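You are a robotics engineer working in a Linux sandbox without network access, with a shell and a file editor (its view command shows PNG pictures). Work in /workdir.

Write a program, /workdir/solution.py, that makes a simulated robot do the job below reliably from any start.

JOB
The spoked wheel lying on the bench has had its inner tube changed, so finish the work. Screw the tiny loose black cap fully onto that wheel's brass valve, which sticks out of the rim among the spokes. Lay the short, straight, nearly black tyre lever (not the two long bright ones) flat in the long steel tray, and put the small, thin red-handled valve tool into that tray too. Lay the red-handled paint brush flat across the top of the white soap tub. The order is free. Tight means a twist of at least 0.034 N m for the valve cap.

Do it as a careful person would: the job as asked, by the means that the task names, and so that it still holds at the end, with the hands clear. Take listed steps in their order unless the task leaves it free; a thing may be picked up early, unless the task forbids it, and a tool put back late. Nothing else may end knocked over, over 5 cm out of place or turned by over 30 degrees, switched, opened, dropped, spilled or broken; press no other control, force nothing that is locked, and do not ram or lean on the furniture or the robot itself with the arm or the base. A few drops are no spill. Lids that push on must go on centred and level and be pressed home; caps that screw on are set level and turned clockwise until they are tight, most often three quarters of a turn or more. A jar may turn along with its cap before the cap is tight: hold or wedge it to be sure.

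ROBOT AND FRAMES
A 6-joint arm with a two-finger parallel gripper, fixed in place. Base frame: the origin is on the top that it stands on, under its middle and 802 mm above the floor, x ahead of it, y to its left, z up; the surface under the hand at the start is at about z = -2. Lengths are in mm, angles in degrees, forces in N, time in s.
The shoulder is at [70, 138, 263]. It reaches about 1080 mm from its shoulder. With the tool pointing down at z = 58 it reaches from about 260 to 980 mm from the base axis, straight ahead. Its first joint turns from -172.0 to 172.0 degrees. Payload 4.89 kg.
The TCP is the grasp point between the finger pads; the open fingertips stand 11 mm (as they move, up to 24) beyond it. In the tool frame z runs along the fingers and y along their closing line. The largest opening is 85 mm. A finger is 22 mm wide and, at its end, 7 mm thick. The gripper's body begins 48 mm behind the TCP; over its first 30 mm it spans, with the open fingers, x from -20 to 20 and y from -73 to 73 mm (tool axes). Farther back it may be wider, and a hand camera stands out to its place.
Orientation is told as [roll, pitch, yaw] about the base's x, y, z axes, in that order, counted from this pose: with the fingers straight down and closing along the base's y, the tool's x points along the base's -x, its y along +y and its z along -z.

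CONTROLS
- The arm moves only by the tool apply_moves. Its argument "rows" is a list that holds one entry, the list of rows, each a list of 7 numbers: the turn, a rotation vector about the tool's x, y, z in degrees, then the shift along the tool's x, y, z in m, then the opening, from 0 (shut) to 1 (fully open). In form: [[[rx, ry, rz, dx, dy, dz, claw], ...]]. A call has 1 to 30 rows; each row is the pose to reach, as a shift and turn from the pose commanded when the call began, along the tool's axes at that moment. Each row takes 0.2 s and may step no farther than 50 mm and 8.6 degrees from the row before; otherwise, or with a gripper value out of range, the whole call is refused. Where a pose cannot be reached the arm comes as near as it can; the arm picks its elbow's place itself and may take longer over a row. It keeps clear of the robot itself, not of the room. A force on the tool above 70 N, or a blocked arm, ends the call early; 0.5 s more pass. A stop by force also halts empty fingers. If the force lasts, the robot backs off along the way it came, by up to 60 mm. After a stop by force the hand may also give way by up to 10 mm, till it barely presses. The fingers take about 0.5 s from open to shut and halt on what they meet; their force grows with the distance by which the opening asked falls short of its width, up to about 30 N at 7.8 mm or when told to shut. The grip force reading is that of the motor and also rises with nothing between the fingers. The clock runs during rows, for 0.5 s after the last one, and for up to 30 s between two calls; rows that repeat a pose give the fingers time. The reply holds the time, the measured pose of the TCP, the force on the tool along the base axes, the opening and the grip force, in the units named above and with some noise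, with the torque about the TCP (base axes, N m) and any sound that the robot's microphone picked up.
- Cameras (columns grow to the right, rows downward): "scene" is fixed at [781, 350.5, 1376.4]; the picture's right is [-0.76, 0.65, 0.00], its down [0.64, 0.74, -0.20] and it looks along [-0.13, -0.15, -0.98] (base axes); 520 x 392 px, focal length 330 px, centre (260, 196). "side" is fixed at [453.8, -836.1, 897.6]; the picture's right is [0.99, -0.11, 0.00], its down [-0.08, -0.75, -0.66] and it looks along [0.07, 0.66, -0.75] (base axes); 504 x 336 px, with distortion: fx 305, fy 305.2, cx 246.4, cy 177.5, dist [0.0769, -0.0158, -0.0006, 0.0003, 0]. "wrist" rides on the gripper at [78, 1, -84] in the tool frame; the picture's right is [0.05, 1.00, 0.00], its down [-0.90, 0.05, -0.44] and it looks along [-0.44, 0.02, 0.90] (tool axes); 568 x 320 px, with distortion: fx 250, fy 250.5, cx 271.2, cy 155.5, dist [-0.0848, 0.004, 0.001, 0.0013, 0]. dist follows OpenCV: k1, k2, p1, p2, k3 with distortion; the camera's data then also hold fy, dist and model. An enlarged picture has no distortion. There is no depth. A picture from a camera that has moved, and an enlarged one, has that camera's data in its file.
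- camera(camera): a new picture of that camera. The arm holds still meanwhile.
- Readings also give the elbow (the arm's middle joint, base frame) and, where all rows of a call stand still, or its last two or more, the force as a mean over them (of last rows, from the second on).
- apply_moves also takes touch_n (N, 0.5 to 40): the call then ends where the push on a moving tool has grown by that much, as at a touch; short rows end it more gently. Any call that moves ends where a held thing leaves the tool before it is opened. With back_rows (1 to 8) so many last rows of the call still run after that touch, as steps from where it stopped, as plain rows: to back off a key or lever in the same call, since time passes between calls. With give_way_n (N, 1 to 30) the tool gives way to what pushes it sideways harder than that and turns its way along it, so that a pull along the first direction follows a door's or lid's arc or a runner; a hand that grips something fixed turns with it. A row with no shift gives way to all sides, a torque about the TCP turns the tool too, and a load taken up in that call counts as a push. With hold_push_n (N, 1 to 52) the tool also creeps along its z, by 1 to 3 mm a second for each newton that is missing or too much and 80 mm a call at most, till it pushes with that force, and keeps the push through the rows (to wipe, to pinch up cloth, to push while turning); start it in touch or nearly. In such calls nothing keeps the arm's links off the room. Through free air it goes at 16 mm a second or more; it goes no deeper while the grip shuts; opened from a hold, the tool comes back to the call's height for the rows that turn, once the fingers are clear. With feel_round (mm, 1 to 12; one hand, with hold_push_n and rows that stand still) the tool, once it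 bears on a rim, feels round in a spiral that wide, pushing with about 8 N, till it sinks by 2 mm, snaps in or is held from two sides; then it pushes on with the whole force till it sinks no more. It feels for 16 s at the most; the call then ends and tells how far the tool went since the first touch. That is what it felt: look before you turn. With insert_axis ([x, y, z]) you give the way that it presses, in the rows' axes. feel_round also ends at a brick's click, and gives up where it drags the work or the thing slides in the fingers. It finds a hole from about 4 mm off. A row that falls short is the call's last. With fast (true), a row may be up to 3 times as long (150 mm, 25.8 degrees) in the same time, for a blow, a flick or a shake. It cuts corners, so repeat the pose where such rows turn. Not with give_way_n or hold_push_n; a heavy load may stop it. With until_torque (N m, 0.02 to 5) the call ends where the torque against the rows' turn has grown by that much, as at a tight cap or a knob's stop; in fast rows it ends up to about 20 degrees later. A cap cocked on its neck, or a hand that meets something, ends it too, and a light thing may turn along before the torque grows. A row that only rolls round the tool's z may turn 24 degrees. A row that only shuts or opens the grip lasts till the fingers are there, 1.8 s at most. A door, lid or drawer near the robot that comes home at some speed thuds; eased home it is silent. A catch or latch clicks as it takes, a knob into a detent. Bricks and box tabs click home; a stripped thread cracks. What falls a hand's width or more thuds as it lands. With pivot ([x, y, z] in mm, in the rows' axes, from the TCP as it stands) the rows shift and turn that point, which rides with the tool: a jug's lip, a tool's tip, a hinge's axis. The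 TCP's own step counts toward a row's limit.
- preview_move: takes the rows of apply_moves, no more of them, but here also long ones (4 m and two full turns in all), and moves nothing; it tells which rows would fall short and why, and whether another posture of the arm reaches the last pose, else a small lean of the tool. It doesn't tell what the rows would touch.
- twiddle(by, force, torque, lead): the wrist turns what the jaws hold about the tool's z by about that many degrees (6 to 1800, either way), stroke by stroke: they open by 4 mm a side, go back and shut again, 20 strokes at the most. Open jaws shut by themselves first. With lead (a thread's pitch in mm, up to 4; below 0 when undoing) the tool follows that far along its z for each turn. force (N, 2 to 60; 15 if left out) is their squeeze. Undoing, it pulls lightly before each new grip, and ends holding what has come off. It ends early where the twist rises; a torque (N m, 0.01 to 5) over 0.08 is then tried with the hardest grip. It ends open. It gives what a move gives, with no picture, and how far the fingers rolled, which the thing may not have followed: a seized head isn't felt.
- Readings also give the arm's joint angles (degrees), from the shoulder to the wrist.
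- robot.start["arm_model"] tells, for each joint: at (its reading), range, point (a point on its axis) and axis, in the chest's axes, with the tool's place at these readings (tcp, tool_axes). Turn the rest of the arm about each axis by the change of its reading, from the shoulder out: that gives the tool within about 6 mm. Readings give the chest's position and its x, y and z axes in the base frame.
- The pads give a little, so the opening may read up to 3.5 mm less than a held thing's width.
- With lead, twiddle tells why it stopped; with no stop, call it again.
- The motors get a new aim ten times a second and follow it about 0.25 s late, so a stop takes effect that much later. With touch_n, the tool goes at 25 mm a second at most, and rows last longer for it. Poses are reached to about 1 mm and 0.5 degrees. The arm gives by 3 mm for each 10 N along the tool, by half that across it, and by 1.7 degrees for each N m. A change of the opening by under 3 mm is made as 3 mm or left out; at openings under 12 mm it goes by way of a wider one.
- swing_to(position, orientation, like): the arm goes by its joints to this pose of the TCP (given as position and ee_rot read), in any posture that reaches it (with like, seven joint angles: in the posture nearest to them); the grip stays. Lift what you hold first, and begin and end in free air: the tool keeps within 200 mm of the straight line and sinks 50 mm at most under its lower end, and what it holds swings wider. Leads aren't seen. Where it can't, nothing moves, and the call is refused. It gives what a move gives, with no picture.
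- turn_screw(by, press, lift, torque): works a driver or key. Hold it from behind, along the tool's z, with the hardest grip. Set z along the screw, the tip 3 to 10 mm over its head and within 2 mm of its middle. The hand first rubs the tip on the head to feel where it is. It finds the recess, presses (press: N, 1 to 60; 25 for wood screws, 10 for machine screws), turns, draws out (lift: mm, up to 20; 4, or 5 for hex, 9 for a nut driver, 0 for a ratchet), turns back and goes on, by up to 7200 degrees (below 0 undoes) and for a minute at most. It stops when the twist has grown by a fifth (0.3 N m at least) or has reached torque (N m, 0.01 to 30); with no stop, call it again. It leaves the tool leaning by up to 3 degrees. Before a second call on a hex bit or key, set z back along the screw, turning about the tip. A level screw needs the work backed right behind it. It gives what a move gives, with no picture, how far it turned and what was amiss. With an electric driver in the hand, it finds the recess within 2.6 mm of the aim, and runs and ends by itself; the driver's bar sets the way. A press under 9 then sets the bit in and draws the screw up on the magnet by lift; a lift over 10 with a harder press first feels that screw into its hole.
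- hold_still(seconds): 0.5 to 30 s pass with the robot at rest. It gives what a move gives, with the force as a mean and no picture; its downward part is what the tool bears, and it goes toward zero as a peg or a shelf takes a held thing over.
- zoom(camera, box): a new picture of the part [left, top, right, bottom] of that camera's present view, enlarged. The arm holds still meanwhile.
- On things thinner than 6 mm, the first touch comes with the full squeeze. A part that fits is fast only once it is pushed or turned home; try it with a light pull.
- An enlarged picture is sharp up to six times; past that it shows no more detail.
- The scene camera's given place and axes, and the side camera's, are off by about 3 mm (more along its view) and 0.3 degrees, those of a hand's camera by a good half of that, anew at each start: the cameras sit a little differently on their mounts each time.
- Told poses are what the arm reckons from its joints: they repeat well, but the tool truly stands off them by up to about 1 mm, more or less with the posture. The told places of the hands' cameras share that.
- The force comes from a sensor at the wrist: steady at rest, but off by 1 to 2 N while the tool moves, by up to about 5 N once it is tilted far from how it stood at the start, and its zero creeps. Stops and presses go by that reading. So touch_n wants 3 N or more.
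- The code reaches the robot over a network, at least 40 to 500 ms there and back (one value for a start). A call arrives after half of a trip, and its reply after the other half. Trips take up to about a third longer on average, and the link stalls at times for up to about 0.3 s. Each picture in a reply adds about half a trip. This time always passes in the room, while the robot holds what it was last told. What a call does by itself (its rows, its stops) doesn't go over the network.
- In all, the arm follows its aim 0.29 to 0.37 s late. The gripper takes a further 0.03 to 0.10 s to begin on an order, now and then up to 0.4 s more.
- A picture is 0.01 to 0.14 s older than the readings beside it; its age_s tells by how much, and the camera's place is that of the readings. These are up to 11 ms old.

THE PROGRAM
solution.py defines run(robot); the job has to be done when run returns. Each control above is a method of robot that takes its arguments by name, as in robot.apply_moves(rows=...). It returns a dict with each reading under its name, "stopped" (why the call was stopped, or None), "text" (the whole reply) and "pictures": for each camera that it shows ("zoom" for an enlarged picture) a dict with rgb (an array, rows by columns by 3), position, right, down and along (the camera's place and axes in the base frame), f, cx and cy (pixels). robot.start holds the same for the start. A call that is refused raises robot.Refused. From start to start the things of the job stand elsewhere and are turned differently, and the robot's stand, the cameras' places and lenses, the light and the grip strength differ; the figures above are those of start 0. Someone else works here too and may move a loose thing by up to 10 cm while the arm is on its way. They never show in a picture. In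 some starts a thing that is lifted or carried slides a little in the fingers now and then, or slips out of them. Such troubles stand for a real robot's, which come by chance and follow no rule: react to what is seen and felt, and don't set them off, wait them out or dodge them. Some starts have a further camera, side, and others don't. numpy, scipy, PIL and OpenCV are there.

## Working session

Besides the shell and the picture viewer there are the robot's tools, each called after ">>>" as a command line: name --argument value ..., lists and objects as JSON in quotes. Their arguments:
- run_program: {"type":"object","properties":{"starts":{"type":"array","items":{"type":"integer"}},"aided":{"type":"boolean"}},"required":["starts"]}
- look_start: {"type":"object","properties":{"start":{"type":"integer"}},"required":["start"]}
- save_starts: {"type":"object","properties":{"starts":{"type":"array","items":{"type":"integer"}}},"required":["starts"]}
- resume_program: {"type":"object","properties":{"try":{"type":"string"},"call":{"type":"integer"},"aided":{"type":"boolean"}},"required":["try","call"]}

Start 0 reads:
t: 0.0
position: [483.2, 102.4, 396.9]
ee_rot: [0.0, 0.0, 0.0]
wrist_force: [0.0, 0.0, 0.0]
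wrist_torque: [0.0, 0.0, 0.0]
opening: 85.1
grasp_force: 0.2
joint angles: [-4.3, -10.2, 0.0, 106.4, 96.2, 90.0, -4.3]
elbow: [-15.1, 13.2, 681.0]
chest position: [0.1, 0.0, 262.9]
chest axes: [[1.0, 0.0, 0.0], [0.0, 1.0, 0.0], [0.0, 0.0, 1.0]]
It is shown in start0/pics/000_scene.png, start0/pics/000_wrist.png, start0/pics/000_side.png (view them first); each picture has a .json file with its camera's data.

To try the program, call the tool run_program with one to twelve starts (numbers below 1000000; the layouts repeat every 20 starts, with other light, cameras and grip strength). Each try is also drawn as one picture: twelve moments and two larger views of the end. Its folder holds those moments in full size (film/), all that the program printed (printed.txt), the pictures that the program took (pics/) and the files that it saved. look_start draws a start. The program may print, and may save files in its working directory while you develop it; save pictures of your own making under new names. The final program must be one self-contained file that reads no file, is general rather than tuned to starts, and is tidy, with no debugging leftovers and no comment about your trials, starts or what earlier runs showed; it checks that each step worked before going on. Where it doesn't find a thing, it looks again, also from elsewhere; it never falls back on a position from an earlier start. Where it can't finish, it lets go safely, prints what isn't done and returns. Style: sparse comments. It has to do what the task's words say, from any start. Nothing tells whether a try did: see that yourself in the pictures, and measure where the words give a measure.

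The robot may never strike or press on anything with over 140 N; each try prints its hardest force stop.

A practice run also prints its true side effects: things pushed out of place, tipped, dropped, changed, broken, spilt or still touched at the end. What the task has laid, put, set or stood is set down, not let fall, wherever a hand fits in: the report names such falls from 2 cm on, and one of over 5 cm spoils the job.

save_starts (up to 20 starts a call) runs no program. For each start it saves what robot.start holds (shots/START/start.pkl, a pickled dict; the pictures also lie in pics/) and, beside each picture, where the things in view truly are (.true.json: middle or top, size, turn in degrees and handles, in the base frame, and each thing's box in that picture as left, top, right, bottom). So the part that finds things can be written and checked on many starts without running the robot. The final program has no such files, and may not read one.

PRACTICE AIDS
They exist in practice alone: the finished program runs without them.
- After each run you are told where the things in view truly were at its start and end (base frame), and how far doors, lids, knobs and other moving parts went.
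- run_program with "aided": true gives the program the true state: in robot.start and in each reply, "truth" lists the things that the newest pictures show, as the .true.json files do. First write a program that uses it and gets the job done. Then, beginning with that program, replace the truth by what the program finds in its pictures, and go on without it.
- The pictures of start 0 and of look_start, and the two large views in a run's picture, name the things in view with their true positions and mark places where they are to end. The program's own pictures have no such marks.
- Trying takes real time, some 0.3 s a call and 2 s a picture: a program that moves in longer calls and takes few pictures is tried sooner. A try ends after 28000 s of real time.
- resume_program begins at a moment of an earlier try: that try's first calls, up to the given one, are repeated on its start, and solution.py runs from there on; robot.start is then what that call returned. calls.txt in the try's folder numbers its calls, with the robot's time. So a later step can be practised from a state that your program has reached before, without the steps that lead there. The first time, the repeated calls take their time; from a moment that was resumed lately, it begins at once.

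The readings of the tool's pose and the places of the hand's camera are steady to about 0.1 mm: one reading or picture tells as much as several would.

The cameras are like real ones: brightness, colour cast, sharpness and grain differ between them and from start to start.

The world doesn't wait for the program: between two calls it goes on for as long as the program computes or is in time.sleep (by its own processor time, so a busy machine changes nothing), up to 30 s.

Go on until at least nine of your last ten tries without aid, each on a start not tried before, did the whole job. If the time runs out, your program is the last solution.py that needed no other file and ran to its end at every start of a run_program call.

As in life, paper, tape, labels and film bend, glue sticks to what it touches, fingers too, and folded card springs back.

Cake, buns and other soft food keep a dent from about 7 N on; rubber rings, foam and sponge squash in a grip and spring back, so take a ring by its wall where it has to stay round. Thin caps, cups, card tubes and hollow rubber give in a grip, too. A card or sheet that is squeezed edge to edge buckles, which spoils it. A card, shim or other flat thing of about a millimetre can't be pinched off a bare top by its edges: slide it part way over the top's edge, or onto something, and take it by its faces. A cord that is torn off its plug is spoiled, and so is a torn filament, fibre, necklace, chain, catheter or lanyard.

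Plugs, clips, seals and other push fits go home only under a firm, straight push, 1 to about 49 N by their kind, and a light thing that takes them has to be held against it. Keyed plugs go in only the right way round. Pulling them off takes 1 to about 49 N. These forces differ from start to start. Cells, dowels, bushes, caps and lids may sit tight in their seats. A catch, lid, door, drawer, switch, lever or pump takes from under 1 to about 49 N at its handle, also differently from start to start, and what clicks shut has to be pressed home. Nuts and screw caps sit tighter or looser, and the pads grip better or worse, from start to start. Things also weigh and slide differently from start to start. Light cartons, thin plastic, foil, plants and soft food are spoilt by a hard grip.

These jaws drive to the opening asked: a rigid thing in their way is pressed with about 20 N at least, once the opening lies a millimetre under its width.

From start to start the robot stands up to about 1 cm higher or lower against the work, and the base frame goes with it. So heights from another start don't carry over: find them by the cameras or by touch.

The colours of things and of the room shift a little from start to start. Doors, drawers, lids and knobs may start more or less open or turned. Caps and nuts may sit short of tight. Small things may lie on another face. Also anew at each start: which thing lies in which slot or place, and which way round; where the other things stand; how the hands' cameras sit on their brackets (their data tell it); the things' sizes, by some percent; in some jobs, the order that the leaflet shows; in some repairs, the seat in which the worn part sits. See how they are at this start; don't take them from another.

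```bash
cd /workdir; ls -laR . | head -50; cat start0/pics/*.json; nproc; free -g; python3 -c "import cv2, scipy, numpy; print(cv2.__version__, scipy.__version__, numpy.__version__)"; pip list 2>/dev/null
```

```text
.:
total 16
drwxr-xr-x  4 agent agent 4096 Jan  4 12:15 .
drwxr-xr-x 22 root  root  4096 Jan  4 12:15 ..
drwxr-xr-x  2 agent agent 4096 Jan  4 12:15 pics
drwxr-xr-x  3 agent agent 4096 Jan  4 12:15 start0

./pics:
total 8
drwxr-xr-x 2 agent agent 4096 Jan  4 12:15 .
drwxr-xr-x 4 agent agent 4096 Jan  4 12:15 ..

./start0:
total 12
drwxr-xr-x 3 agent agent 4096 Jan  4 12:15 .
drwxr-xr-x 4 agent agent 4096 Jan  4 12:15 ..
drwxr-xr-x 2 agent agent 4096 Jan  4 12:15 pics

./start0/pics:
total 1048
drwxr-xr-x 2 agent agent   4096 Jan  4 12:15 .
drwxr-xr-x 3 agent agent   4096 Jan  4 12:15 ..
-rw-r--r-- 1 agent agent    193 Jan  1  1970 000_scene.json
-rw-r--r-- 1 agent agent 378236 Jan  1  1970 000_scene.png
-rw-r--r-- 1 agent agent    275 Jan  1  1970 000_side.json
-rw-r--r-- 1 agent agent 320979 Jan  1  1970 000_side.png
-rw-r--r-- 1 agent agent    270 Jan  1  1970 000_wrist.json
-rw-r--r-- 1 agent agent 345590 Jan  1  1970 000_wrist.png
{"position": [781.0, 350.5, 1376.4], "right": [-0.7596, 0.6504, 0.0], "down": [0.6374, 0.7445, -0.1988], "along": [-0.1293, -0.151, -0.98], "f": 329.6, "cx": 260.0, "cy": 196.0, "age_s": 0.041}{"position": [453.8, -836.1, 897.6], "right": [0.9944, -0.1061, 0.0], "down": [-0.0797, -0.7466, -0.6605], "along": [0.0701, 0.6568, -0.7508], "f": 305.0, "cx": 246.4, "cy": 177.5, "fy": 305.2, "dist": [0.0769, -0.0158, -0.0006, 0.0003, 0], "model": "radial", "age_s": 0.048}{"position": [406.1, 102.0, 481.4], "right": [-0.0528, 0.9986, 0.0006], "down": [0.8966, 0.0472, 0.4401], "along": [0.4395, 0.0238, -0.8979], "f": 250.0, "cx": 271.2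, "cy": 155.5, "fy": 250.5, "dist": [-0.0848, 0.004, 0.001, 0.0013, 0], "model": "radial", "age_s": 0.05}2
               total        used        free      shared  buff/cache   available
Mem:               3           0           3           0           0           3
Swap:              0           0           0
4.12.0 1.16.1 2.3.5
```

View /workdir/start0/pics/000_scene.png

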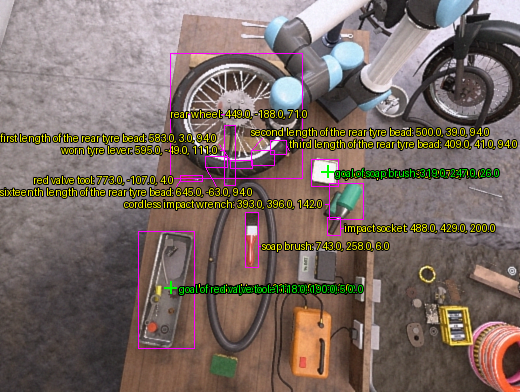

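View /workdir/start0/pics/000_wrist.png

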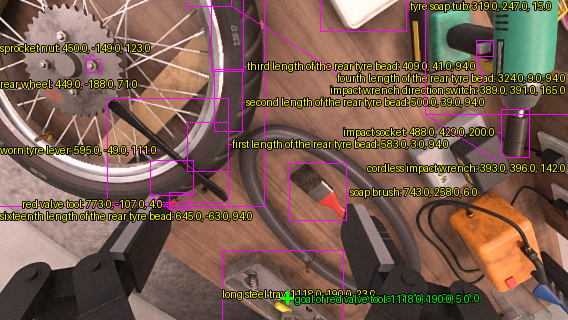

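View /workdir/start0/pics/000_side.png

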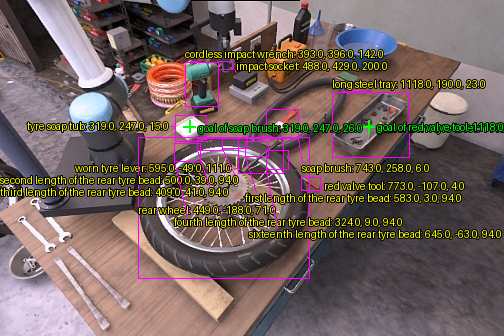

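>>> save_starts --starts '[0,1,2,3,4,5,6,7,8,9,10,11,12,13,14,15,16,17,18,19]'

```text
shots/0: start.pkl, pics/000_scene.true.json, pics/000_wrist.true.json, pics/000_side.true.json
shots/1: start.pkl, pics/000_scene.true.json, pics/000_wrist.true.json, pics/000_side.true.json
shots/2: start.pkl, pics/000_scene.true.json, pics/000_wrist.true.json, pics/000_side.true.json
shots/3: start.pkl, pics/000_scene.true.json, pics/000_wrist.true.json, pics/000_side.true.json
shots/4: start.pkl, pics/000_scene.true.json, pics/000_wrist.true.json, pics/000_side.true.json
shots/5: start.pkl, pics/000_scene.true.json, pics/000_wrist.true.json, pics/000_side.true.json
shots/6: start.pkl, pics/000_scene.true.json, pics/000_wrist.true.json, pics/000_side.true.json
shots/7: start.pkl, pics/000_scene.true.json, pics/000_wrist.true.json, pics/000_side.true.json
shots/8: start.pkl, pics/000_scene.true.json, pics/000_wrist.true.json, pics/000_side.true.json
shots/9: start.pkl, pics/000_scene.true.json, pics/000_wrist.true.json, pics/000_side.true.json
shots/10: start.pkl, pics/000_scene.true.json, pics/000_wrist.true.json, pics/000_side.true.json
shots/11: start.pkl, pics/000_scene.true.json, pics/000_wrist.true.json, pics/000_side.true.json
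shots/12: start.pkl, pics/000_scene.true.json, pics/000_wrist.true.json, pics/000_side.true.json
shots/13: start.pkl, pics/000_scene.true.json, pics/000_wrist.true.json, pics/000_side.true.json
shots/14: start.pkl, pics/000_scene.true.json, pics/000_wrist.true.json, pics/000_side.true.json
shots/15: start.pkl, pics/000_scene.true.json, pics/000_wrist.true.json, pics/000_side.true.json
shots/16: start.pkl, pics/000_scene.true.json, pics/000_wrist.true.json, pics/000_side.true.json
shots/17: start.pkl, pics/000_scene.true.json, pics/000_wrist.true.json, pics/000_side.true.json
shots/18: start.pkl, pics/000_scene.true.json, pics/000_wrist.true.json, pics/000_side.true.json
shots/19: start.pkl, pics/000_scene.true.json, pics/000_wrist.true.json, pics/000_side.true.json
```

```bash
cd /workdir; ls -R shots/0; cat shots/0/pics/000_scene.true.json; echo; cat shots/0/pics/000_wrist.true.json; echo; python3 -c "
import pickle
d=pickle.load(open('shots/0/start.pkl','rb'))
for k,v in d.items():
    if k=='pictures':
        for c,p in v.items(): print(c,{a:(b if a!='rgb' else b.shape) for a,b in p.items()})
    else: print(k,v)
"
```

```text
shots/0:
pics
start.pkl

shots/0/pics:
000_scene.json
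000_scene.png
000_scene.true.json
000_side.json
000_side.png
000_side.true.json
000_wrist.json
000_wrist.png
000_wrist.true.json
{"time_s": 0.0, "things": [{"name": "worn tyre lever", "centre": [595.0, -49.0, 111.0], "size": [250.0, 18.0, 10.0], "yaw": 44.0, "tilt": 4, "foot_top_z": [98.0, 123.0], "box": [224, 125, 235, 185]}, {"name": "steel tray", "top": [1118.0, 190.0, 2.0], "size": [414.0, 119.0], "yaw": 40.0}, {"name": "rear wheel", "centre": [449.0, -188.0, 71.0], "size": [566.0, 566.0, 123.0], "yaw": 44.0, "tilt": 0, "foot_top_z": [9.0, 132.0], "box": [170, 53, 302, 178]}, {"name": "red valve tool", "centre": [773.0, -107.0, 4.0], "size": [92.0, 14.0, 12.0], "yaw": 130.0, "tilt": 0, "foot_top_z": [-2.0, 10.0], "box": [180, 175, 202, 181]}, {"name": "long steel tray", "centre": [1118.0, 190.0, 23.0], "size": [420.0, 125.0, 50.0], "yaw": 40.0, "tilt": 0, "foot_top_z": [-2.0, 48.0], "box": [138, 231, 194, 348]}, {"name": "soap brush", "centre": [743.0, 258.0, 6.0], "size": [220.0, 51.0, 17.0], "yaw": -132.0, "tilt": 0, "foot_top_z": [-2.0, 14.0], "handles": [[786.0, 305.0, 5.0]], "box": [245, 212, 258, 267]}, {"name": "tyre soap tub", "centre": [319.0, 247.0, 15.0], "size": [100.0, 100.0, 35.0], "yaw": 129.0, "tilt": 0, "foot_top_z": [-2.0, 33.0], "box": [311, 159, 338, 186]}, {"name": "second length of the rear tyre bead", "centre": [500.0, 39.0, 94.0], "moves": "turns", "axis": [-0.98, 0.22, 0.0], "pivot": [504.0, 56.0, 99.0], "now": -0.0, "shut_open": [0.0, 85.0], "box": [251, 150, 274, 165]}, {"name": "third length of the rear tyre bead", "centre": [409.0, 41.0, 94.0], "moves": "turns", "axis": [-0.99, -0.17, 0.0], "pivot": [406.0, 59.0, 99.0], "now": -0.0, "shut_open": [0.0, 85.0], "box": [270, 140, 286, 154]}, {"name": "first length of the rear tyre bead", "centre":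 [583.0, 3.0, 94.0], "moves": "turns", "axis": [-0.82, 0.57, 0.0], "pivot": [593.0, 17.0, 99.0], "now": -0.0, "shut_open": [0.0, 85.0], "box": [230, 160, 252, 168]}, {"name": "fourth length of the rear tyre bead", "centre": [324.0, 9.0, 94.0], "moves": "turns", "axis": [-0.84, -0.54, 0.0], "pivot": [315.0, 23.0, 99.0], "now": -0.0, "shut_open": [0.0, 85.0]}, {"name": "sprocket nut", "centre": [450.0, -149.0, 123.0], "size": [16.0, 14.0, 8.0], "yaw": 44.0, "tilt": 0, "foot_top_z": [119.0, 127.0]}, {"name": "sixteenth length of the rear tyre bead", "centre": [645.0, -63.0, 94.0], "moves": "turns", "axis": [-0.54, 0.84, 0.0], "pivot": [660.0, -53.0, 99.0], "now": -0.0, "shut_open": [0.0, 85.0], "box": [205, 156, 227, 167]}, {"name": "impact socket", "centre": [488.0, 429.0, 200.0], "moves": "turns", "axis": [0.94, 0.33, 0.0], "pivot": [457.0, 419.0, 200.0], "now": -0.0, "shut_open": [0.0, 360.0], "box": [327, 217, 340, 235]}, {"name": "impact wrench direction switch", "centre": [389.0, 391.0, 165.0], "moves": "slides", "axis": [-0.33, 0.94, 0.0], "now": 0.0, "shut_open": [0.0, 8.0]}, {"name": "cordless impact wrench", "centre": [393.0, 396.0, 142.0], "size": [136.0, 60.0, 179.0], "yaw": 19.0, "tilt": 180, "foot_top_z": [52.0, 231.0], "box": [329, 183, 363, 219]}]}
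{"time_s": 0.0, "things": [{"name": "worn tyre lever", "centre": [595.0, -49.0, 111.0], "size": [250.0, 18.0, 10.0], "yaw": 44.0, "tilt": 4, "foot_top_z": [98.0, 123.0], "box": [107, 98, 228, 202]}, {"name": "steel tray", "top": [1118.0, 190.0, 2.0], "size": [414.0, 119.0], "yaw": 40.0}, {"name": "rear wheel", "centre": [449.0, -188.0, 71.0], "size": [566.0, 566.0, 123.0], "yaw": 44.0, "tilt": 0, "foot_top_z": [9.0, 132.0], "box": [-37, -43, 264, 206]}, {"name": "red valve tool", "centre": [773.0, -107.0, 4.0], "size": [92.0, 14.0, 12.0], "yaw": 130.0, "tilt": 0, "foot_top_z": [-2.0, 10.0], "box": [169, 192, 188, 209]}, {"name": "long steel tray", "centre": [1118.0, 190.0, 23.0], "size": [420.0, 125.0, 50.0], "yaw": 40.0, "tilt": 0, "foot_top_z": [-2.0, 48.0], "box": [222, 250, 343, 344]}, {"name": "soap brush", "centre": [743.0, 258.0, 6.0], "size": [220.0, 51.0, 17.0], "yaw": -132.0, "tilt": 0, "foot_top_z": [-2.0, 14.0], "handles": [[786.0, 305.0, 5.0]], "box": [289, 163, 346, 220]}, {"name": "tyre soap tub", "centre": [319.0, 247.0, 15.0], "size": [100.0, 100.0, 35.0], "yaw": 129.0, "tilt": 0, "foot_top_z": [-2.0, 33.0], "box": [320, -43, 406, 31]}, {"name": "second length of the rear tyre bead", "centre": [500.0, 39.0, 94.0], "moves": "turns", "axis": [-0.98, 0.22, 0.0], "pivot": [504.0, 56.0, 99.0], "now": -0.0, "shut_open": [0.0, 85.0], "box": [214, 69, 242, 131]}, {"name": "third length of the rear tyre bead", "centre": [409.0, 41.0, 94.0], "moves": "turns", "axis": [-0.99, -0.17, 0.0], "pivot": [406.0, 59.0, 99.0], "now": -0.0, "shut_open": [0.0, 85.0], "box": [211, -4, 243, 71]}, {"name": "first length of the rear tyre bead", "centre": [583.0, 3.0, 94.0], "moves": "turns", "axis": [-0.82, 0.57, 0.0], "pivot": [593.0, 17.0, 99.0], "now": -0.0, "shut_open": [0.0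, 85.0], "box": [187, 122, 228, 171]}, {"name": "fourth length of the rear tyre bead", "centre": [324.0, 9.0, 94.0], "moves": "turns", "axis": [-0.84, -0.54, 0.0], "pivot": [315.0, 23.0, 99.0], "now": -0.0, "shut_open": [0.0, 85.0], "box": [186, -43, 231, 6]}, {"name": "sprocket nut", "centre": [450.0, -149.0, 123.0], "size": [16.0, 14.0, 8.0], "yaw": 44.0, "tilt": 0, "foot_top_z": [119.0, 127.0], "box": [86, 59, 100, 72]}, {"name": "sixteenth length of the rear tyre bead", "centre": [645.0, -63.0, 94.0], "moves": "turns", "axis": [-0.54, 0.84, 0.0], "pivot": [660.0, -53.0, 99.0], "now": -0.0, "shut_open": [0.0, 85.0], "box": [150, 160, 193, 195]}, {"name": "impact socket", "centre": [488.0, 429.0, 200.0], "moves": "turns", "axis": [0.94, 0.33, 0.0], "pivot": [457.0, 419.0, 200.0], "now": -0.0, "shut_open": [0.0, 360.0], "box": [501, 109, 529, 157]}, {"name": "impact wrench direction switch", "centre": [389.0, 391.0, 165.0], "moves": "slides", "axis": [-0.33, 0.94, 0.0], "now": 0.0, "shut_open": [0.0, 8.0], "box": [476, 40, 493, 56]}, {"name": "cordless impact wrench", "centre": [393.0, 396.0, 142.0], "size": [136.0, 60.0, 179.0], "yaw": 19.0, "tilt": 180, "foot_top_z": [52.0, 231.0], "box": [425, -33, 573, 114]}]}
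stopped None
text t: 0.0
position: [483.2, 102.4, 396.9]
ee_rot: [0.0, 0.0, 0.0]
wrist_force: [0.0, 0.0, 0.0]
wrist_torque: [0.0, 0.0, 0.0]
opening: 85.1
grasp_force: 0.2
joint angles: [-4.3, -10.2, 0.0, 106.4, 96.2, 90.0, -4.3]
elbow: [-15.1, 13.2, 681.0]
chest position: [0.1, 0.0, 262.9]
chest axes: [[1.0, 0.0, 0.0], [0.0, 1.0, 0.0], [0.0, 0.0, 1.0]]
t 0.0
position [483.2, 102.4, 396.9]
ee_rot [0.0, 0.0, 0.0]
wrist_force [0.0, 0.0, 0.0]
wrist_torque [0.0, 0.0, 0.0]
opening 85.1
grasp_force 0.2
joint angles [-4.3, -10.2, 0.0, 106.4, 96.2, 90.0, -4.3]
elbow [-15.1, 13.2, 681.0]
chest position [0.1, 0.0, 262.9]
chest axes [[1.0, 0.0, 0.0], [0.0, 1.0, 0.0], [0.0, 0.0, 1.0]]
scene {'position': array([ 781. ,  350.5, 1376.4]), 'right': array([-0.7596,  0.6504,  0.    ]), 'down': array([ 0.6374,  0.7445, -0.1988]), 'along': array([-0.1293, -0.151 , -0.98  ]), 'f': 329.6, 'cx': 260.0, 'cy': 196.0, 'age_s': 0.041, 'rgb': (392, 520, 3)}
wrist {'position': array([406.1, 102. , 481.4]), 'right': array([-5.280e-02,  9.986e-01,  6.000e-04]), 'down': array([0.8966, 0.0472, 0.4401]), 'along': array([ 0.4395,  0.0238, -0.8979]), 'f': 250.0, 'cx': 271.2, 'cy': 155.5, 'fy': 250.5, 'dist': array([-0.0848,  0.004 ,  0.001 ,  0.0013,  0.    ]), 'model': 'radial', 'age_s': 0.05, 'rgb': (320, 568, 3)}
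side {'position': array([ 453.8, -836.1,  897.6]), 'right': array([ 0.9944, -0.1061,  0.    ]), 'down': array([-0.0797, -0.7466, -0.6605]), 'along': array([ 0.0701,  0.6568, -0.7508]), 'f': 305.0, 'cx': 246.4, 'cy': 177.5, 'fy': 305.2, 'dist': array([ 0.0769, -0.0158, -0.0006,  0.0003,  0.    ]), 'model': 'radial', 'age_s': 0.048, 'rgb': (336, 504, 3)}
arm_model {'at': [-4.32, -10.22, 0.0, 106.41, 96.19, 90.01, -4.33], 'range': [[-170.0, 170.0], [-95.0, 112.0], [0.0, 0.0], [2.0, 164.0], [-66.0, 273.0], [-170.0, 170.0], [-175.0, 175.0]], 'point': [[60.0, 0.0, 0.0], [70.4, 137.6, 0.0], [70.4, 137.6, 0.0], [-14.6, 12.7, 418.3], [374.0, -16.7, 376.0], [383.5, 110.0, 376.0], [483.2, 102.4, 276.0]], 'axis': [[0.0, 0.0, 1.0], [0.0753, 0.9972, 0.0], [0.0, 0.0, 0.0], [0.0753, 0.9972, 0.0], [-0.0753, -0.9972, 0.0], [-0.9972, 0.0753, 0.0], [0.0, -0.0003, -1.0]], 'slides': [False, False, False, False, False, False, False], 'tcp': [483.2, 102.4, 134.0], 'tool_axes': [[-1.0, -0.0002, 0.0], [-0.0002, 1.0, -0.0003], [0.0, -0.0003, -1.0]]}
```

```bash
cd /workdir; cat > tr.py <<'E'
import json,pickle,glob
for s in range(20):
    d=pickle.load(open(f'shots/{s}/start.pkl','rb'))
    th={}
    for f in glob.glob(f'shots/{s}/pics/*.true.json'):
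        for t in json.load(open(f))['things']: th[t['name']]=t
    print('--',s,d['position'],d['ee_rot'],list(d['pictures']),d['pictures']['scene']['position'],d['pictures']['scene']['f'], d['pictures']['wrist']['f'])
    for n,t in sorted(th.items()):
        if 'bead' in n or 'impact s' in n or 'switch' in n or n=='steel tray': continue
        print('   ',n,t.get('centre',t.get('top')),t.get('size'),t.get('yaw'),t.get('tilt'),t.get('foot_top_z'))
E
python3 tr.py
python3 -c "
from PIL import Image
import numpy as np
for k in range(2):
  W=Image.new('RGB',(520*4,392*3))
  for i in range(10):
    W.paste(Image.open(f'shots/{k*10+i}/pics/000_scene.png'),(520*(i%4),392*(i//4)))
  W.save(f'pics/m{k}.png')
Image.open('shots/0/pics/000_scene.png').resize((1560,1176),Image.LANCZOS).save('pics/s0.png')
Image.open('shots/0/pics/000_wrist.png').resize((568*3,960),Image.LANCZOS).save('pics/w0.png')
"
```

```text
-- 0 [483.2, 102.4, 396.9] [0.0, 0.0, 0.0] ['scene', 'wrist', 'side'] [ 781.   350.5 1376.4] 329.6 250.0
    cordless impact wrench [393.0, 396.0, 142.0] [136.0, 60.0, 179.0] 19.0 180 [52.0, 231.0]
    long steel tray [1118.0, 190.0, 23.0] [420.0, 125.0, 50.0] 40.0 0 [-2.0, 48.0]
    rear wheel [449.0, -188.0, 71.0] [566.0, 566.0, 123.0] 44.0 0 [9.0, 132.0]
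    red valve tool [773.0, -107.0, 4.0] [92.0, 14.0, 12.0] 130.0 0 [-2.0, 10.0]
    soap brush [743.0, 258.0, 6.0] [220.0, 51.0, 17.0] -132.0 0 [-2.0, 14.0]
    sprocket nut [450.0, -149.0, 123.0] [16.0, 14.0, 8.0] 44.0 0 [119.0, 127.0]
    tyre soap tub [319.0, 247.0, 15.0] [100.0, 100.0, 35.0] 129.0 0 [-2.0, 33.0]
    worn tyre lever [595.0, -49.0, 111.0] [250.0, 18.0, 10.0] 44.0 4 [98.0, 123.0]
-- 1 [381.6, 511.8, 360.5] [0.0, 0.0, -0.1] ['scene', 'wrist', 'side'] [ 384.6  515.5 1374.6] 393.7 243.3
    cordless impact wrench [65.0, 446.0, 136.0] [136.0, 60.0, 179.0] 138.0 180 [47.0, 226.0]
    long steel tray [733.0, 806.0, 17.0] [420.0, 125.0, 50.0] 90.0 0 [-8.0, 42.0]
    new inner tube [389.0, 732.0, 12.0] None None None None
    rear wheel [442.0, 107.0, 66.0] [566.0, 566.0, 123.0] 86.0 0 [5.0, 128.0]
    red valve tool [633.0, 456.0, -2.0] [92.0, 14.0, 12.0] 26.0 0 [-8.0, 5.0]
    soap brush [352.0, 726.0, 1.0] [220.0, 51.0, 17.0] -95.0 0 [-8.0, 9.0]
    tyre soap tub [113.0, 302.0, 10.0] [100.0, 100.0, 35.0] 13.0 0 [-8.0, 27.0]
    valve cap [550.0, 421.0, 0.0] [13.0, 12.0, 15.0] 88.0 0 [-8.0, 7.0]
    worn tyre lever [455.0, 307.0, 106.0] [250.0, 18.0, 10.0] 86.0 4 [93.0, 119.0]
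-- 2 [433.8, 84.4, 339.2] [-0.1, 0.0, 0.1] ['scene', 'wrist', 'side'] [ 833.8   97.7 1296. ] 316.0 244.4
    long steel tray [1043.0, 123.0, 21.0] [420.0, 125.0, 50.0] 55.0 0 [-4.0, 46.0]
    rear sprocket [473.0, -148.0, 114.0] [162.0, 162.0, 6.0] 45.0 0 [111.0, 117.0]
    rear wheel [473.0, -148.0, 68.0] [566.0, 566.0, 123.0] 45.0 0 [7.0, 130.0]
    red valve tool [865.0, -125.0, 2.0] [92.0, 14.0, 12.0] -7.0 0 [-4.0, 8.0]
    soap brush [872.0, 438.0, 4.0] [220.0, 51.0, 17.0] -128.0 0 [-4.0, 12.0]
    sprocket nut [512.0, -148.0, 121.0] [16.0, 14.0, 8.0] 45.0 0 [117.0, 125.0]
    tyre soap tub [307.0, 187.0, 13.0] [100.0, 100.0, 35.0] 54.0 0 [-4.0, 31.0]
    worn tyre lever [614.0, -6.0, 109.0] [250.0, 18.0, 10.0] 45.0 4 [96.0, 121.0]
-- 3 [432.4, 88.4, 332.6] [0.0, 0.0, 0.0] ['scene', 'wrist', 'side'] [ 953.1  256.5 1303. ] 319.4 242.6
    cordless impact wrench [383.0, 359.0, 135.0] [136.0, 60.0, 179.0] 64.0 180 [45.0, 224.0]
    long steel tray [1019.0, 188.0, 16.0] [420.0, 125.0, 50.0] 45.0 0 [-9.0, 41.0]
    rear wheel [466.0, -160.0, 64.0] [566.0, 566.0, 123.0] 46.0 0 [2.0, 125.0]
    red valve tool [785.0, -142.0, -3.0] [92.0, 14.0, 12.0] 76.0 0 [-9.0, 3.0]
    soap brush [938.0, 505.0, 3.0] [220.0, 51.0, 17.0] -175.0 5 [-15.0, 21.0]
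    sprocket nut [427.0, -161.0, 116.0] [16.0, 14.0, 8.0] 46.0 0 [112.0, 120.0]
    tyre soap tub [303.0, 198.0, 8.0] [100.0, 100.0, 35.0] 170.0 0 [-9.0, 26.0]
    worn tyre lever [605.0, -15.0, 104.0] [250.0, 18.0, 10.0] 46.0 4 [91.0, 116.0]
-- 4 [531.2, 197.6, 396.2] [0.0, -0.1, 0.0] ['scene', 'wrist', 'side'] [ 694.8  333.2 1325.1] 354.4 263.9
    cordless impact wrench [439.0, 444.0, 136.0] [136.0, 60.0, 179.0] 66.0 180 [46.0, 225.0]
    long steel tray [1025.0, 139.0, 17.0] [420.0, 125.0, 50.0] -140.0 0 [-8.0, 42.0]
    rear wheel [472.0, -117.0, 65.0] [566.0, 566.0, 123.0] 47.0 0 [4.0, 127.0]
    red valve tool [814.0, -127.0, -2.0] [92.0, 14.0, 12.0] 104.0 0 [-8.0, 4.0]
    soap brush [832.0, 468.0, 0.0] [220.0, 51.0, 17.0] 45.0 0 [-8.0, 9.0]
    sprocket nut [471.0, -78.0, 118.0] [16.0, 14.0, 8.0] 47.0 0 [114.0, 122.0]
    tyre soap tub [245.0, 365.0, 9.0] [100.0, 100.0, 35.0] 45.0 0 [-8.0, 27.0]
    worn tyre lever [608.0, 30.0, 105.0] [250.0, 18.0, 10.0] 47.0 4 [92.0, 118.0]
-- 5 [499.8, 15.7, 351.8] [0.0, 0.0, 0.0] ['scene', 'wrist', 'side'] [1010.1  233.6 1231. ] 349.2 227.8
    long steel tray [1041.0, 94.0, 18.0] [420.0, 125.0, 50.0] 31.0 0 [-7.0, 43.0]
    rear sprocket [483.0, -181.0, 113.0] [162.0, 162.0, 6.0] 42.0 0 [110.0, 116.0]
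    rear wheel [483.0, -181.0, 68.0] [566.0, 566.0, 123.0] 42.0 0 [6.0, 129.0]
    red valve tool [855.0, -108.0, -1.0] [92.0, 14.0, 12.0] 129.0 0 [-7.0, 5.0]
    soap brush [889.0, 338.0, 2.0] [220.0, 51.0, 17.0] 42.0 0 [-7.0, 10.0]
    sprocket nut [444.0, -179.0, 121.0] [16.0, 14.0, 8.0] 42.0 0 [117.0, 125.0]
    tyre soap tub [493.0, 247.0, 11.0] [100.0, 100.0, 35.0] 58.0 0 [-7.0, 28.0]
    worn tyre lever [631.0, -46.0, 108.0] [250.0, 18.0, 10.0] 42.0 4 [95.0, 121.0]
-- 6 [455.8, 143.9, 368.7] [0.0, 0.3, -0.1] ['scene', 'wrist', 'side'] [ 520.1  155.4 1324.4] 414.0 257.9
    long steel tray [1025.0, 271.0, 16.0] [420.0, 125.0, 50.0] 47.0 0 [-9.0, 41.0]
    rear wheel [459.0, -123.0, 64.0] [566.0, 566.0, 123.0] 46.0 0 [3.0, 126.0]
    red valve tool [807.0, -168.0, -3.0] [92.0, 14.0, 12.0] -17.0 0 [-9.0, 4.0]
    soap brush [737.0, 325.0, 0.0] [220.0, 51.0, 17.0] -100.0 0 [-9.0, 8.0]
    sprocket nut [420.0, -124.0, 117.0] [16.0, 14.0, 8.0] 46.0 0 [113.0, 121.0]
    tyre soap tub [524.0, 389.0, 9.0] [100.0, 100.0, 35.0] 132.0 0 [-9.0, 26.0]
    worn tyre lever [599.0, 21.0, 104.0] [250.0, 18.0, 10.0] 46.0 4 [92.0, 117.0]
-- 7 [216.9, 576.2, 413.1] [0.1, 0.0, 0.1] ['scene', 'wrist', 'side'] [ 717.8  137.7 1201.9] 343.4 272.2
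    battery pack [4.0, 527.0, 21.0] [112.0, 74.0, 54.0] 99.0 180 [-6.0, 48.0]
    cordless impact wrench [3.0, 537.0, 138.0] [136.0, 60.0, 179.0] 99.0 180 [48.0, 227.0]
    impact wrench trigger [-1.0, 561.0, 149.0] None None None None
    long steel tray [711.0, 718.0, 19.0] [420.0, 125.0, 50.0] 113.0 0 [-6.0, 44.0]
    rear wheel [438.0, 179.0, 68.0] [566.0, 566.0, 123.0] 86.0 0 [7.0, 130.0]
    red valve tool [594.0, 499.0, 0.0] [92.0, 14.0, 12.0] 159.0 0 [-6.0, 6.0]
    soap brush [377.0, 868.0, 2.0] [220.0, 51.0, 17.0] 91.0 0 [-6.0, 10.0]
    tyre soap tub [149.0, 581.0, 11.0] [100.0, 100.0, 35.0] -95.0 0 [-6.0, 29.0]
    worn tyre lever [452.0, 380.0, 108.0] [250.0, 18.0, 10.0] 86.0 4 [95.0, 121.0]
-- 8 [172.8, 530.7, 333.5] [0.0, 0.0, 0.0] ['scene', 'wrist', 'side'] [ 670.9  177.6 1287.3] 444.8 255.4
    air chuck [35.0, 716.0, 147.0] [32.0, 19.0, 39.0] 92.0 0 [128.0, 167.0]
    battery charger [46.0, 518.0, 13.0] [140.0, 150.0, 45.0] 92.0 0 [-10.0, 35.0]
    battery charger plug [-99.0, 584.0, 100.0] [36.0, 40.0, 43.0] 92.0 90 [80.0, 120.0]
    battery pack [21.0, 517.0, 63.0] [112.0, 74.0, 54.0] 92.0 0 [36.0, 90.0]
    cordless impact wrench [19.0, 337.0, 134.0] [136.0, 60.0, 179.0] 124.0 180 [45.0, 224.0]
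    long steel tray [623.0, 518.0, 15.0] [420.0, 125.0, 50.0] 87.0 0 [-10.0, 40.0]
    new inner tube [346.0, 546.0, 10.0] None None None None
    rear wheel [457.0, -71.0, 65.0] [566.0, 566.0, 123.0] 92.0 0 [3.0, 126.0]
    red valve tool [637.0, 193.0, -4.0] [92.0, 14.0, 12.0] 92.0 0 [-10.0, 2.0]
    soap brush [321.0, 410.0, -1.0] [220.0, 51.0, 17.0] -71.0 0 [-10.0, 7.0]
    tyre soap tub [148.0, 359.0, 8.0] [100.0, 100.0, 35.0] 106.0 0 [-10.0, 25.0]
    worn tyre lever [452.0, 129.0, 105.0] [250.0, 18.0, 10.0] 92.0 4 [92.0, 118.0]
-- 9 [579.5, 147.2, 351.4] [-0.1, 0.0, 0.0] ['scene', 'wrist', 'side'] [ 216.5  822.  1330. ] 394.5 263.7
    long steel tray [722.0, 795.0, 20.0] [420.0, 125.0, 50.0] 96.0 0 [-5.0, 45.0]
    rear sprocket [441.0, 80.0, 115.0] [162.0, 162.0, 6.0] 85.0 0 [112.0, 118.0]
    rear wheel [441.0, 80.0, 70.0] [566.0, 566.0, 123.0] 85.0 0 [8.0, 131.0]
    red valve tool [720.0, 311.0, 1.0] [92.0, 14.0, 12.0] -117.0 0 [-5.0, 8.0]
    soap brush [340.0, 662.0, 4.0] [220.0, 51.0, 17.0] -85.0 0 [-5.0, 12.0]
    sprocket nut [466.0, 50.0, 122.0] [16.0, 14.0, 8.0] 85.0 0 [118.0, 126.0]
    tyre soap tub [64.0, 329.0, 13.0] [100.0, 100.0, 35.0] 8.0 0 [-5.0, 30.0]
    worn tyre lever [458.0, 280.0, 110.0] [250.0, 18.0, 10.0] 85.0 4 [97.0, 123.0]
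-- 10 [620.3, 138.3, 405.3] [0.0, -0.1, -0.1] ['scene', 'wrist', 'side'] [ 310.4  410.7 1378.5] 433.5 228.5
    long steel tray [728.0, 687.0, 24.0] [420.0, 125.0, 50.0] 82.0 0 [-1.0, 49.0]
    rear sprocket [450.0, 0.0, 118.0] [162.0, 162.0, 6.0] 86.0 0 [115.0, 121.0]
    rear wheel [450.0, 0.0, 73.0] [566.0, 566.0, 123.0] 86.0 0 [11.0, 134.0]
    red valve tool [723.0, 277.0, 5.0] [92.0, 14.0, 12.0] -73.0 0 [-1.0, 12.0]
    soap brush [361.0, 557.0, 8.0] [220.0, 51.0, 17.0] 95.0 0 [-1.0, 16.0]
    sprocket nut [425.0, 29.0, 125.0] [16.0, 14.0, 8.0] 86.0 0 [121.0, 129.0]
    tyre soap tub [175.0, 384.0, 17.0] [100.0, 100.0, 35.0] -25.0 0 [-1.0, 34.0]
    worn tyre lever [464.0, 200.0, 113.0] [250.0, 18.0, 10.0] 86.0 4 [100.0, 126.0]
-- 11 [409.9, -249.8, 396.8] [0.0, -0.1, 0.0] ['scene', 'wrist', 'side'] [ 698.1  342.  1328.8] 304.3 224.3
    long steel tray [1024.0, 290.0, 23.0] [420.0, 125.0, 50.0] 52.0 0 [-2.0, 48.0]
    rear sprocket [494.0, -84.0, 118.0] [162.0, 162.0, 6.0] 48.0 0 [115.0, 121.0]
    rear wheel [494.0, -84.0, 72.0] [566.0, 566.0, 123.0] 48.0 0 [11.0, 134.0]
    red valve tool [877.0, -84.0, 4.0] [92.0, 14.0, 12.0] -122.0 0 [-2.0, 10.0]
    soap brush [932.0, 499.0, 6.0] [220.0, 51.0, 17.0] -149.0 0 [-2.0, 14.0]
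    sprocket nut [533.0, -82.0, 125.0] [16.0, 14.0, 8.0] 48.0 0 [121.0, 129.0]
    tyre soap tub [319.0, 285.0, 15.0] [100.0, 100.0, 35.0] -57.0 0 [-2.0, 33.0]
    worn tyre lever [628.0, 65.0, 112.0] [250.0, 18.0, 10.0] 48.0 4 [99.0, 125.0]
-- 12 [177.9, 446.9, 355.0] [-0.1, 0.0, -0.2] ['scene', 'wrist', 'side'] [ 539.3  178.4 1277.5] 346.1 243.2
    battery pack [10.0, 587.0, 22.0] [112.0, 74.0, 54.0] 112.0 180 [-5.0, 49.0]
    cordless impact wrench [6.0, 596.0, 139.0] [136.0, 60.0, 179.0] 112.0 180 [49.0, 228.0]
    impact wrench trigger [-3.0, 619.0, 150.0] None None None None
    long steel tray [680.0, 780.0, 20.0] [420.0, 125.0, 50.0] 77.0 0 [-5.0, 45.0]
    rear wheel [470.0, 197.0, 68.0] [566.0, 566.0, 123.0] 86.0 0 [6.0, 129.0]
    red valve tool [681.0, 490.0, 1.0] [92.0, 14.0, 12.0] 177.0 0 [-5.0, 7.0]
    soap brush [410.0, 853.0, 3.0] [220.0, 51.0, 17.0] 86.0 0 [-5.0, 12.0]
    tyre soap tub [192.0, 515.0, 12.0] [100.0, 100.0, 35.0] 96.0 0 [-5.0, 30.0]
    worn tyre lever [485.0, 397.0, 108.0] [250.0, 18.0, 10.0] 86.0 4 [95.0, 121.0]
-- 13 [555.2, -247.6, 347.9] [0.0, 0.0, 0.1] ['scene', 'wrist', 'side'] [ 542.5   12.7 1335.8] 265.3 237.8
    long steel tray [1042.0, 58.0, 20.0] [420.0, 125.0, 50.0] -151.0 0 [-5.0, 45.0]
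    rear sprocket [470.0, -165.0, 115.0] [162.0, 162.0, 6.0] 39.0 0 [112.0, 118.0]
    rear wheel [470.0, -165.0, 70.0] [566.0, 566.0, 123.0] 39.0 0 [8.0, 131.0]
    red valve tool [821.0, -228.0, 1.0] [92.0, 14.0, 12.0] -115.0 0 [-5.0, 7.0]
    soap brush [769.0, 240.0, 4.0] [220.0, 51.0, 17.0] -117.0 0 [-5.0, 12.0]
    sprocket nut [431.0, -161.0, 122.0] [16.0, 14.0, 8.0] 39.0 0 [118.0, 126.0]
    tyre soap tub [400.0, 292.0, 13.0] [100.0, 100.0, 35.0] -54.0 0 [-5.0, 30.0]
    worn tyre lever [626.0, -39.0, 110.0] [250.0, 18.0, 10.0] 39.0 4 [97.0, 122.0]
-- 14 [342.0, 299.8, 325.1] [0.0, 0.0, -0.1] ['scene', 'wrist', 'side'] [ 326.9  171.5 1308.9] 345.7 264.6
    long steel tray [637.0, 735.0, 25.0] [420.0, 125.0, 50.0] 83.0 0 [0.0, 50.0]
    rear sprocket [459.0, 149.0, 118.0] [162.0, 162.0, 6.0] 89.0 0 [115.0, 121.0]
    rear wheel [459.0, 149.0, 72.0] [566.0, 566.0, 123.0] 89.0 0 [11.0, 134.0]
    red valve tool [672.0, 443.0, 6.0] [92.0, 14.0, 12.0] -175.0 0 [0.0, 12.0]
    soap brush [358.0, 800.0, 8.0] [220.0, 51.0, 17.0] 89.0 0 [0.0, 16.0]
    sprocket nut [431.0, 122.0, 125.0] [16.0, 14.0, 8.0] 89.0 0 [121.0, 129.0]
    tyre soap tub [144.0, 451.0, 17.0] [100.0, 100.0, 35.0] 107.0 0 [0.0, 35.0]
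    worn tyre lever [462.0, 350.0, 112.0] [250.0, 18.0, 10.0] 89.0 4 [99.0, 125.0]
-- 15 [504.2, -324.4, 368.8] [0.0, 0.0, 0.0] ['scene', 'wrist', 'side'] [ 648.4  186.7 1363.3] 349.2 239.8
    long steel tray [1000.0, 49.0, 16.0] [420.0, 125.0, 50.0] -137.0 0 [-9.0, 41.0]
    rear sprocket [460.0, -188.0, 112.0] [162.0, 162.0, 6.0] 43.0 0 [109.0, 115.0]
    rear wheel [460.0, -188.0, 66.0] [566.0, 566.0, 123.0] 43.0 0 [5.0, 128.0]
    red valve tool [705.0, -73.0, -3.0] [92.0, 14.0, 12.0] 61.0 0 [-9.0, 3.0]
    soap brush [752.0, 194.0, 0.0] [220.0, 51.0, 17.0] 64.0 0 [-9.0, 8.0]
    sprocket nut [461.0, -149.0, 119.0] [16.0, 14.0, 8.0] 43.0 0 [115.0, 123.0]
    tyre soap tub [242.0, 341.0, 9.0] [100.0, 100.0, 35.0] 171.0 0 [-9.0, 26.0]
    worn tyre lever [607.0, -53.0, 106.0] [250.0, 18.0, 10.0] 43.0 4 [93.0, 119.0]
-- 16 [478.1, 362.4, 323.9] [0.0, 0.1, -0.2] ['scene', 'wrist', 'side'] [ 613.3 -170.3 1322. ] 320.1 259.8
    battery charger [652.0, 507.0, 19.0] [140.0, 150.0, 45.0] 41.0 0 [-4.0, 41.0]
    battery charger plug [611.0, 661.0, 106.0] [36.0, 40.0, 43.0] 41.0 90 [86.0, 126.0]
    battery pack [635.0, 526.0, 69.0] [112.0, 74.0, 54.0] 41.0 0 [42.0, 96.0]
    cordless impact wrench [483.0, 427.0, 140.0] [136.0, 60.0, 179.0] 23.0 180 [51.0, 230.0]
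    impact wrench trigger [505.0, 436.0, 152.0] None None None None
    long steel tray [1067.0, 57.0, 21.0] [420.0, 125.0, 50.0] 41.0 0 [-4.0, 46.0]
    rear wheel [456.0, -184.0, 70.0] [566.0, 566.0, 123.0] 41.0 0 [8.0, 131.0]
    red valve tool [858.0, -119.0, 2.0] [92.0, 14.0, 12.0] 171.0 0 [-4.0, 8.0]
    soap brush [835.0, 316.0, 5.0] [220.0, 51.0, 17.0] -130.0 0 [-4.0, 13.0]
    tyre soap tub [325.0, 201.0, 14.0] [100.0, 100.0, 35.0] -11.0 0 [-4.0, 31.0]
    worn tyre lever [608.0, -53.0, 110.0] [250.0, 18.0, 10.0] 41.0 4 [97.0, 123.0]
-- 17 [494.5, 193.1, 358.5] [0.0, 0.0, 0.0] ['scene', 'wrist', 'side'] [ 679.4  246.  1268.1] 331.9 240.4
    cordless impact wrench [369.0, 427.0, 135.0] [136.0, 60.0, 179.0] 66.0 180 [45.0, 224.0]
    long steel tray [922.0, 127.0, 16.0] [420.0, 125.0, 50.0] -130.0 0 [-9.0, 41.0]
    rear wheel [441.0, -160.0, 64.0] [566.0, 566.0, 123.0] 48.0 0 [2.0, 125.0]
    red valve tool [966.0, 8.0, -3.0] [92.0, 14.0, 12.0] -143.0 0 [-9.0, 3.0]
    soap brush [765.0, 304.0, -1.0] [220.0, 51.0, 17.0] 29.0 0 [-9.0, 7.0]
    sprocket nut [439.0, -121.0, 116.0] [16.0, 14.0, 8.0] 48.0 0 [112.0, 120.0]
    tyre soap tub [473.0, 335.0, 8.0] [100.0, 100.0, 35.0] 116.0 0 [-9.0, 26.0]
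    worn tyre lever [576.0, -11.0, 104.0] [250.0, 18.0, 10.0] 48.0 4 [91.0, 116.0]
-- 18 [590.1, 106.6, 364.6] [-0.1, 0.0, 0.0] ['scene', 'wrist', 'side'] [ 872.9  186.8 1350.1] 251.9 252.8
    long steel tray [1064.0, 325.0, 20.0] [420.0, 125.0, 50.0] 51.0 0 [-5.0, 45.0]
    rear sprocket [467.0, -138.0, 114.0] [162.0, 162.0, 6.0] 49.0 0 [111.0, 117.0]
    rear wheel [467.0, -138.0, 68.0] [566.0, 566.0, 123.0] 49.0 0 [7.0, 130.0]
    red valve tool [890.0, -90.0, 1.0] [92.0, 14.0, 12.0] -41.0 0 [-5.0, 7.0]
    soap brush [714.0, 302.0, 3.0] [220.0, 51.0, 17.0] 48.0 0 [-5.0, 11.0]
    sprocket nut [506.0, -135.0, 121.0] [16.0, 14.0, 8.0] 49.0 0 [117.0, 125.0]
    tyre soap tub [314.0, 228.0, 12.0] [100.0, 100.0, 35.0] -119.0 0 [-5.0, 30.0]
    wooden bearer [546.0, -47.0, 10.0] [69.0, 476.0, 30.0] 49.0 0 [-5.0, 25.0]
    worn tyre lever [598.0, 14.0, 108.0] [250.0, 18.0, 10.0] 49.0 4 [95.0, 121.0]
-- 19 [443.3, 416.5, 363.2] [0.0, 0.0, 0.0] ['scene', 'wrist', 'side'] [ 299.9  227.2 1353.2] 300.2 225.5
    battery charger [665.0, 549.0, 17.0] [140.0, 150.0, 45.0] 41.0 0 [-6.0, 39.0]
    battery charger plug [623.0, 703.0, 104.0] [36.0, 40.0, 43.0] 41.0 90 [84.0, 124.0]
    battery pack [649.0, 568.0, 67.0] [112.0, 74.0, 54.0] 41.0 0 [40.0, 94.0]
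    cordless impact wrench [460.0, 492.0, 138.0] [136.0, 60.0, 179.0] 8.0 180 [49.0, 228.0]
    impact wrench trigger [483.0, 495.0, 150.0] None None None None
    long steel tray [1038.0, 169.0, 19.0] [420.0, 125.0, 50.0] 36.0 0 [-6.0, 44.0]
    rear wheel [478.0, -144.0, 69.0] [566.0, 566.0, 123.0] 41.0 0 [7.0, 130.0]
    red valve tool [869.0, -120.0, 0.0] [92.0, 14.0, 12.0] 11.0 0 [-6.0, 7.0]
    soap brush [800.0, 310.0, 3.0] [220.0, 51.0, 17.0] -114.0 0 [-6.0, 11.0]
    tyre soap tub [288.0, 358.0, 12.0] [100.0, 100.0, 35.0] -123.0 0 [-6.0, 29.0]
    worn tyre lever [627.0, -11.0, 109.0] [250.0, 18.0, 10.0] 41.0 4 [96.0, 122.0]
```

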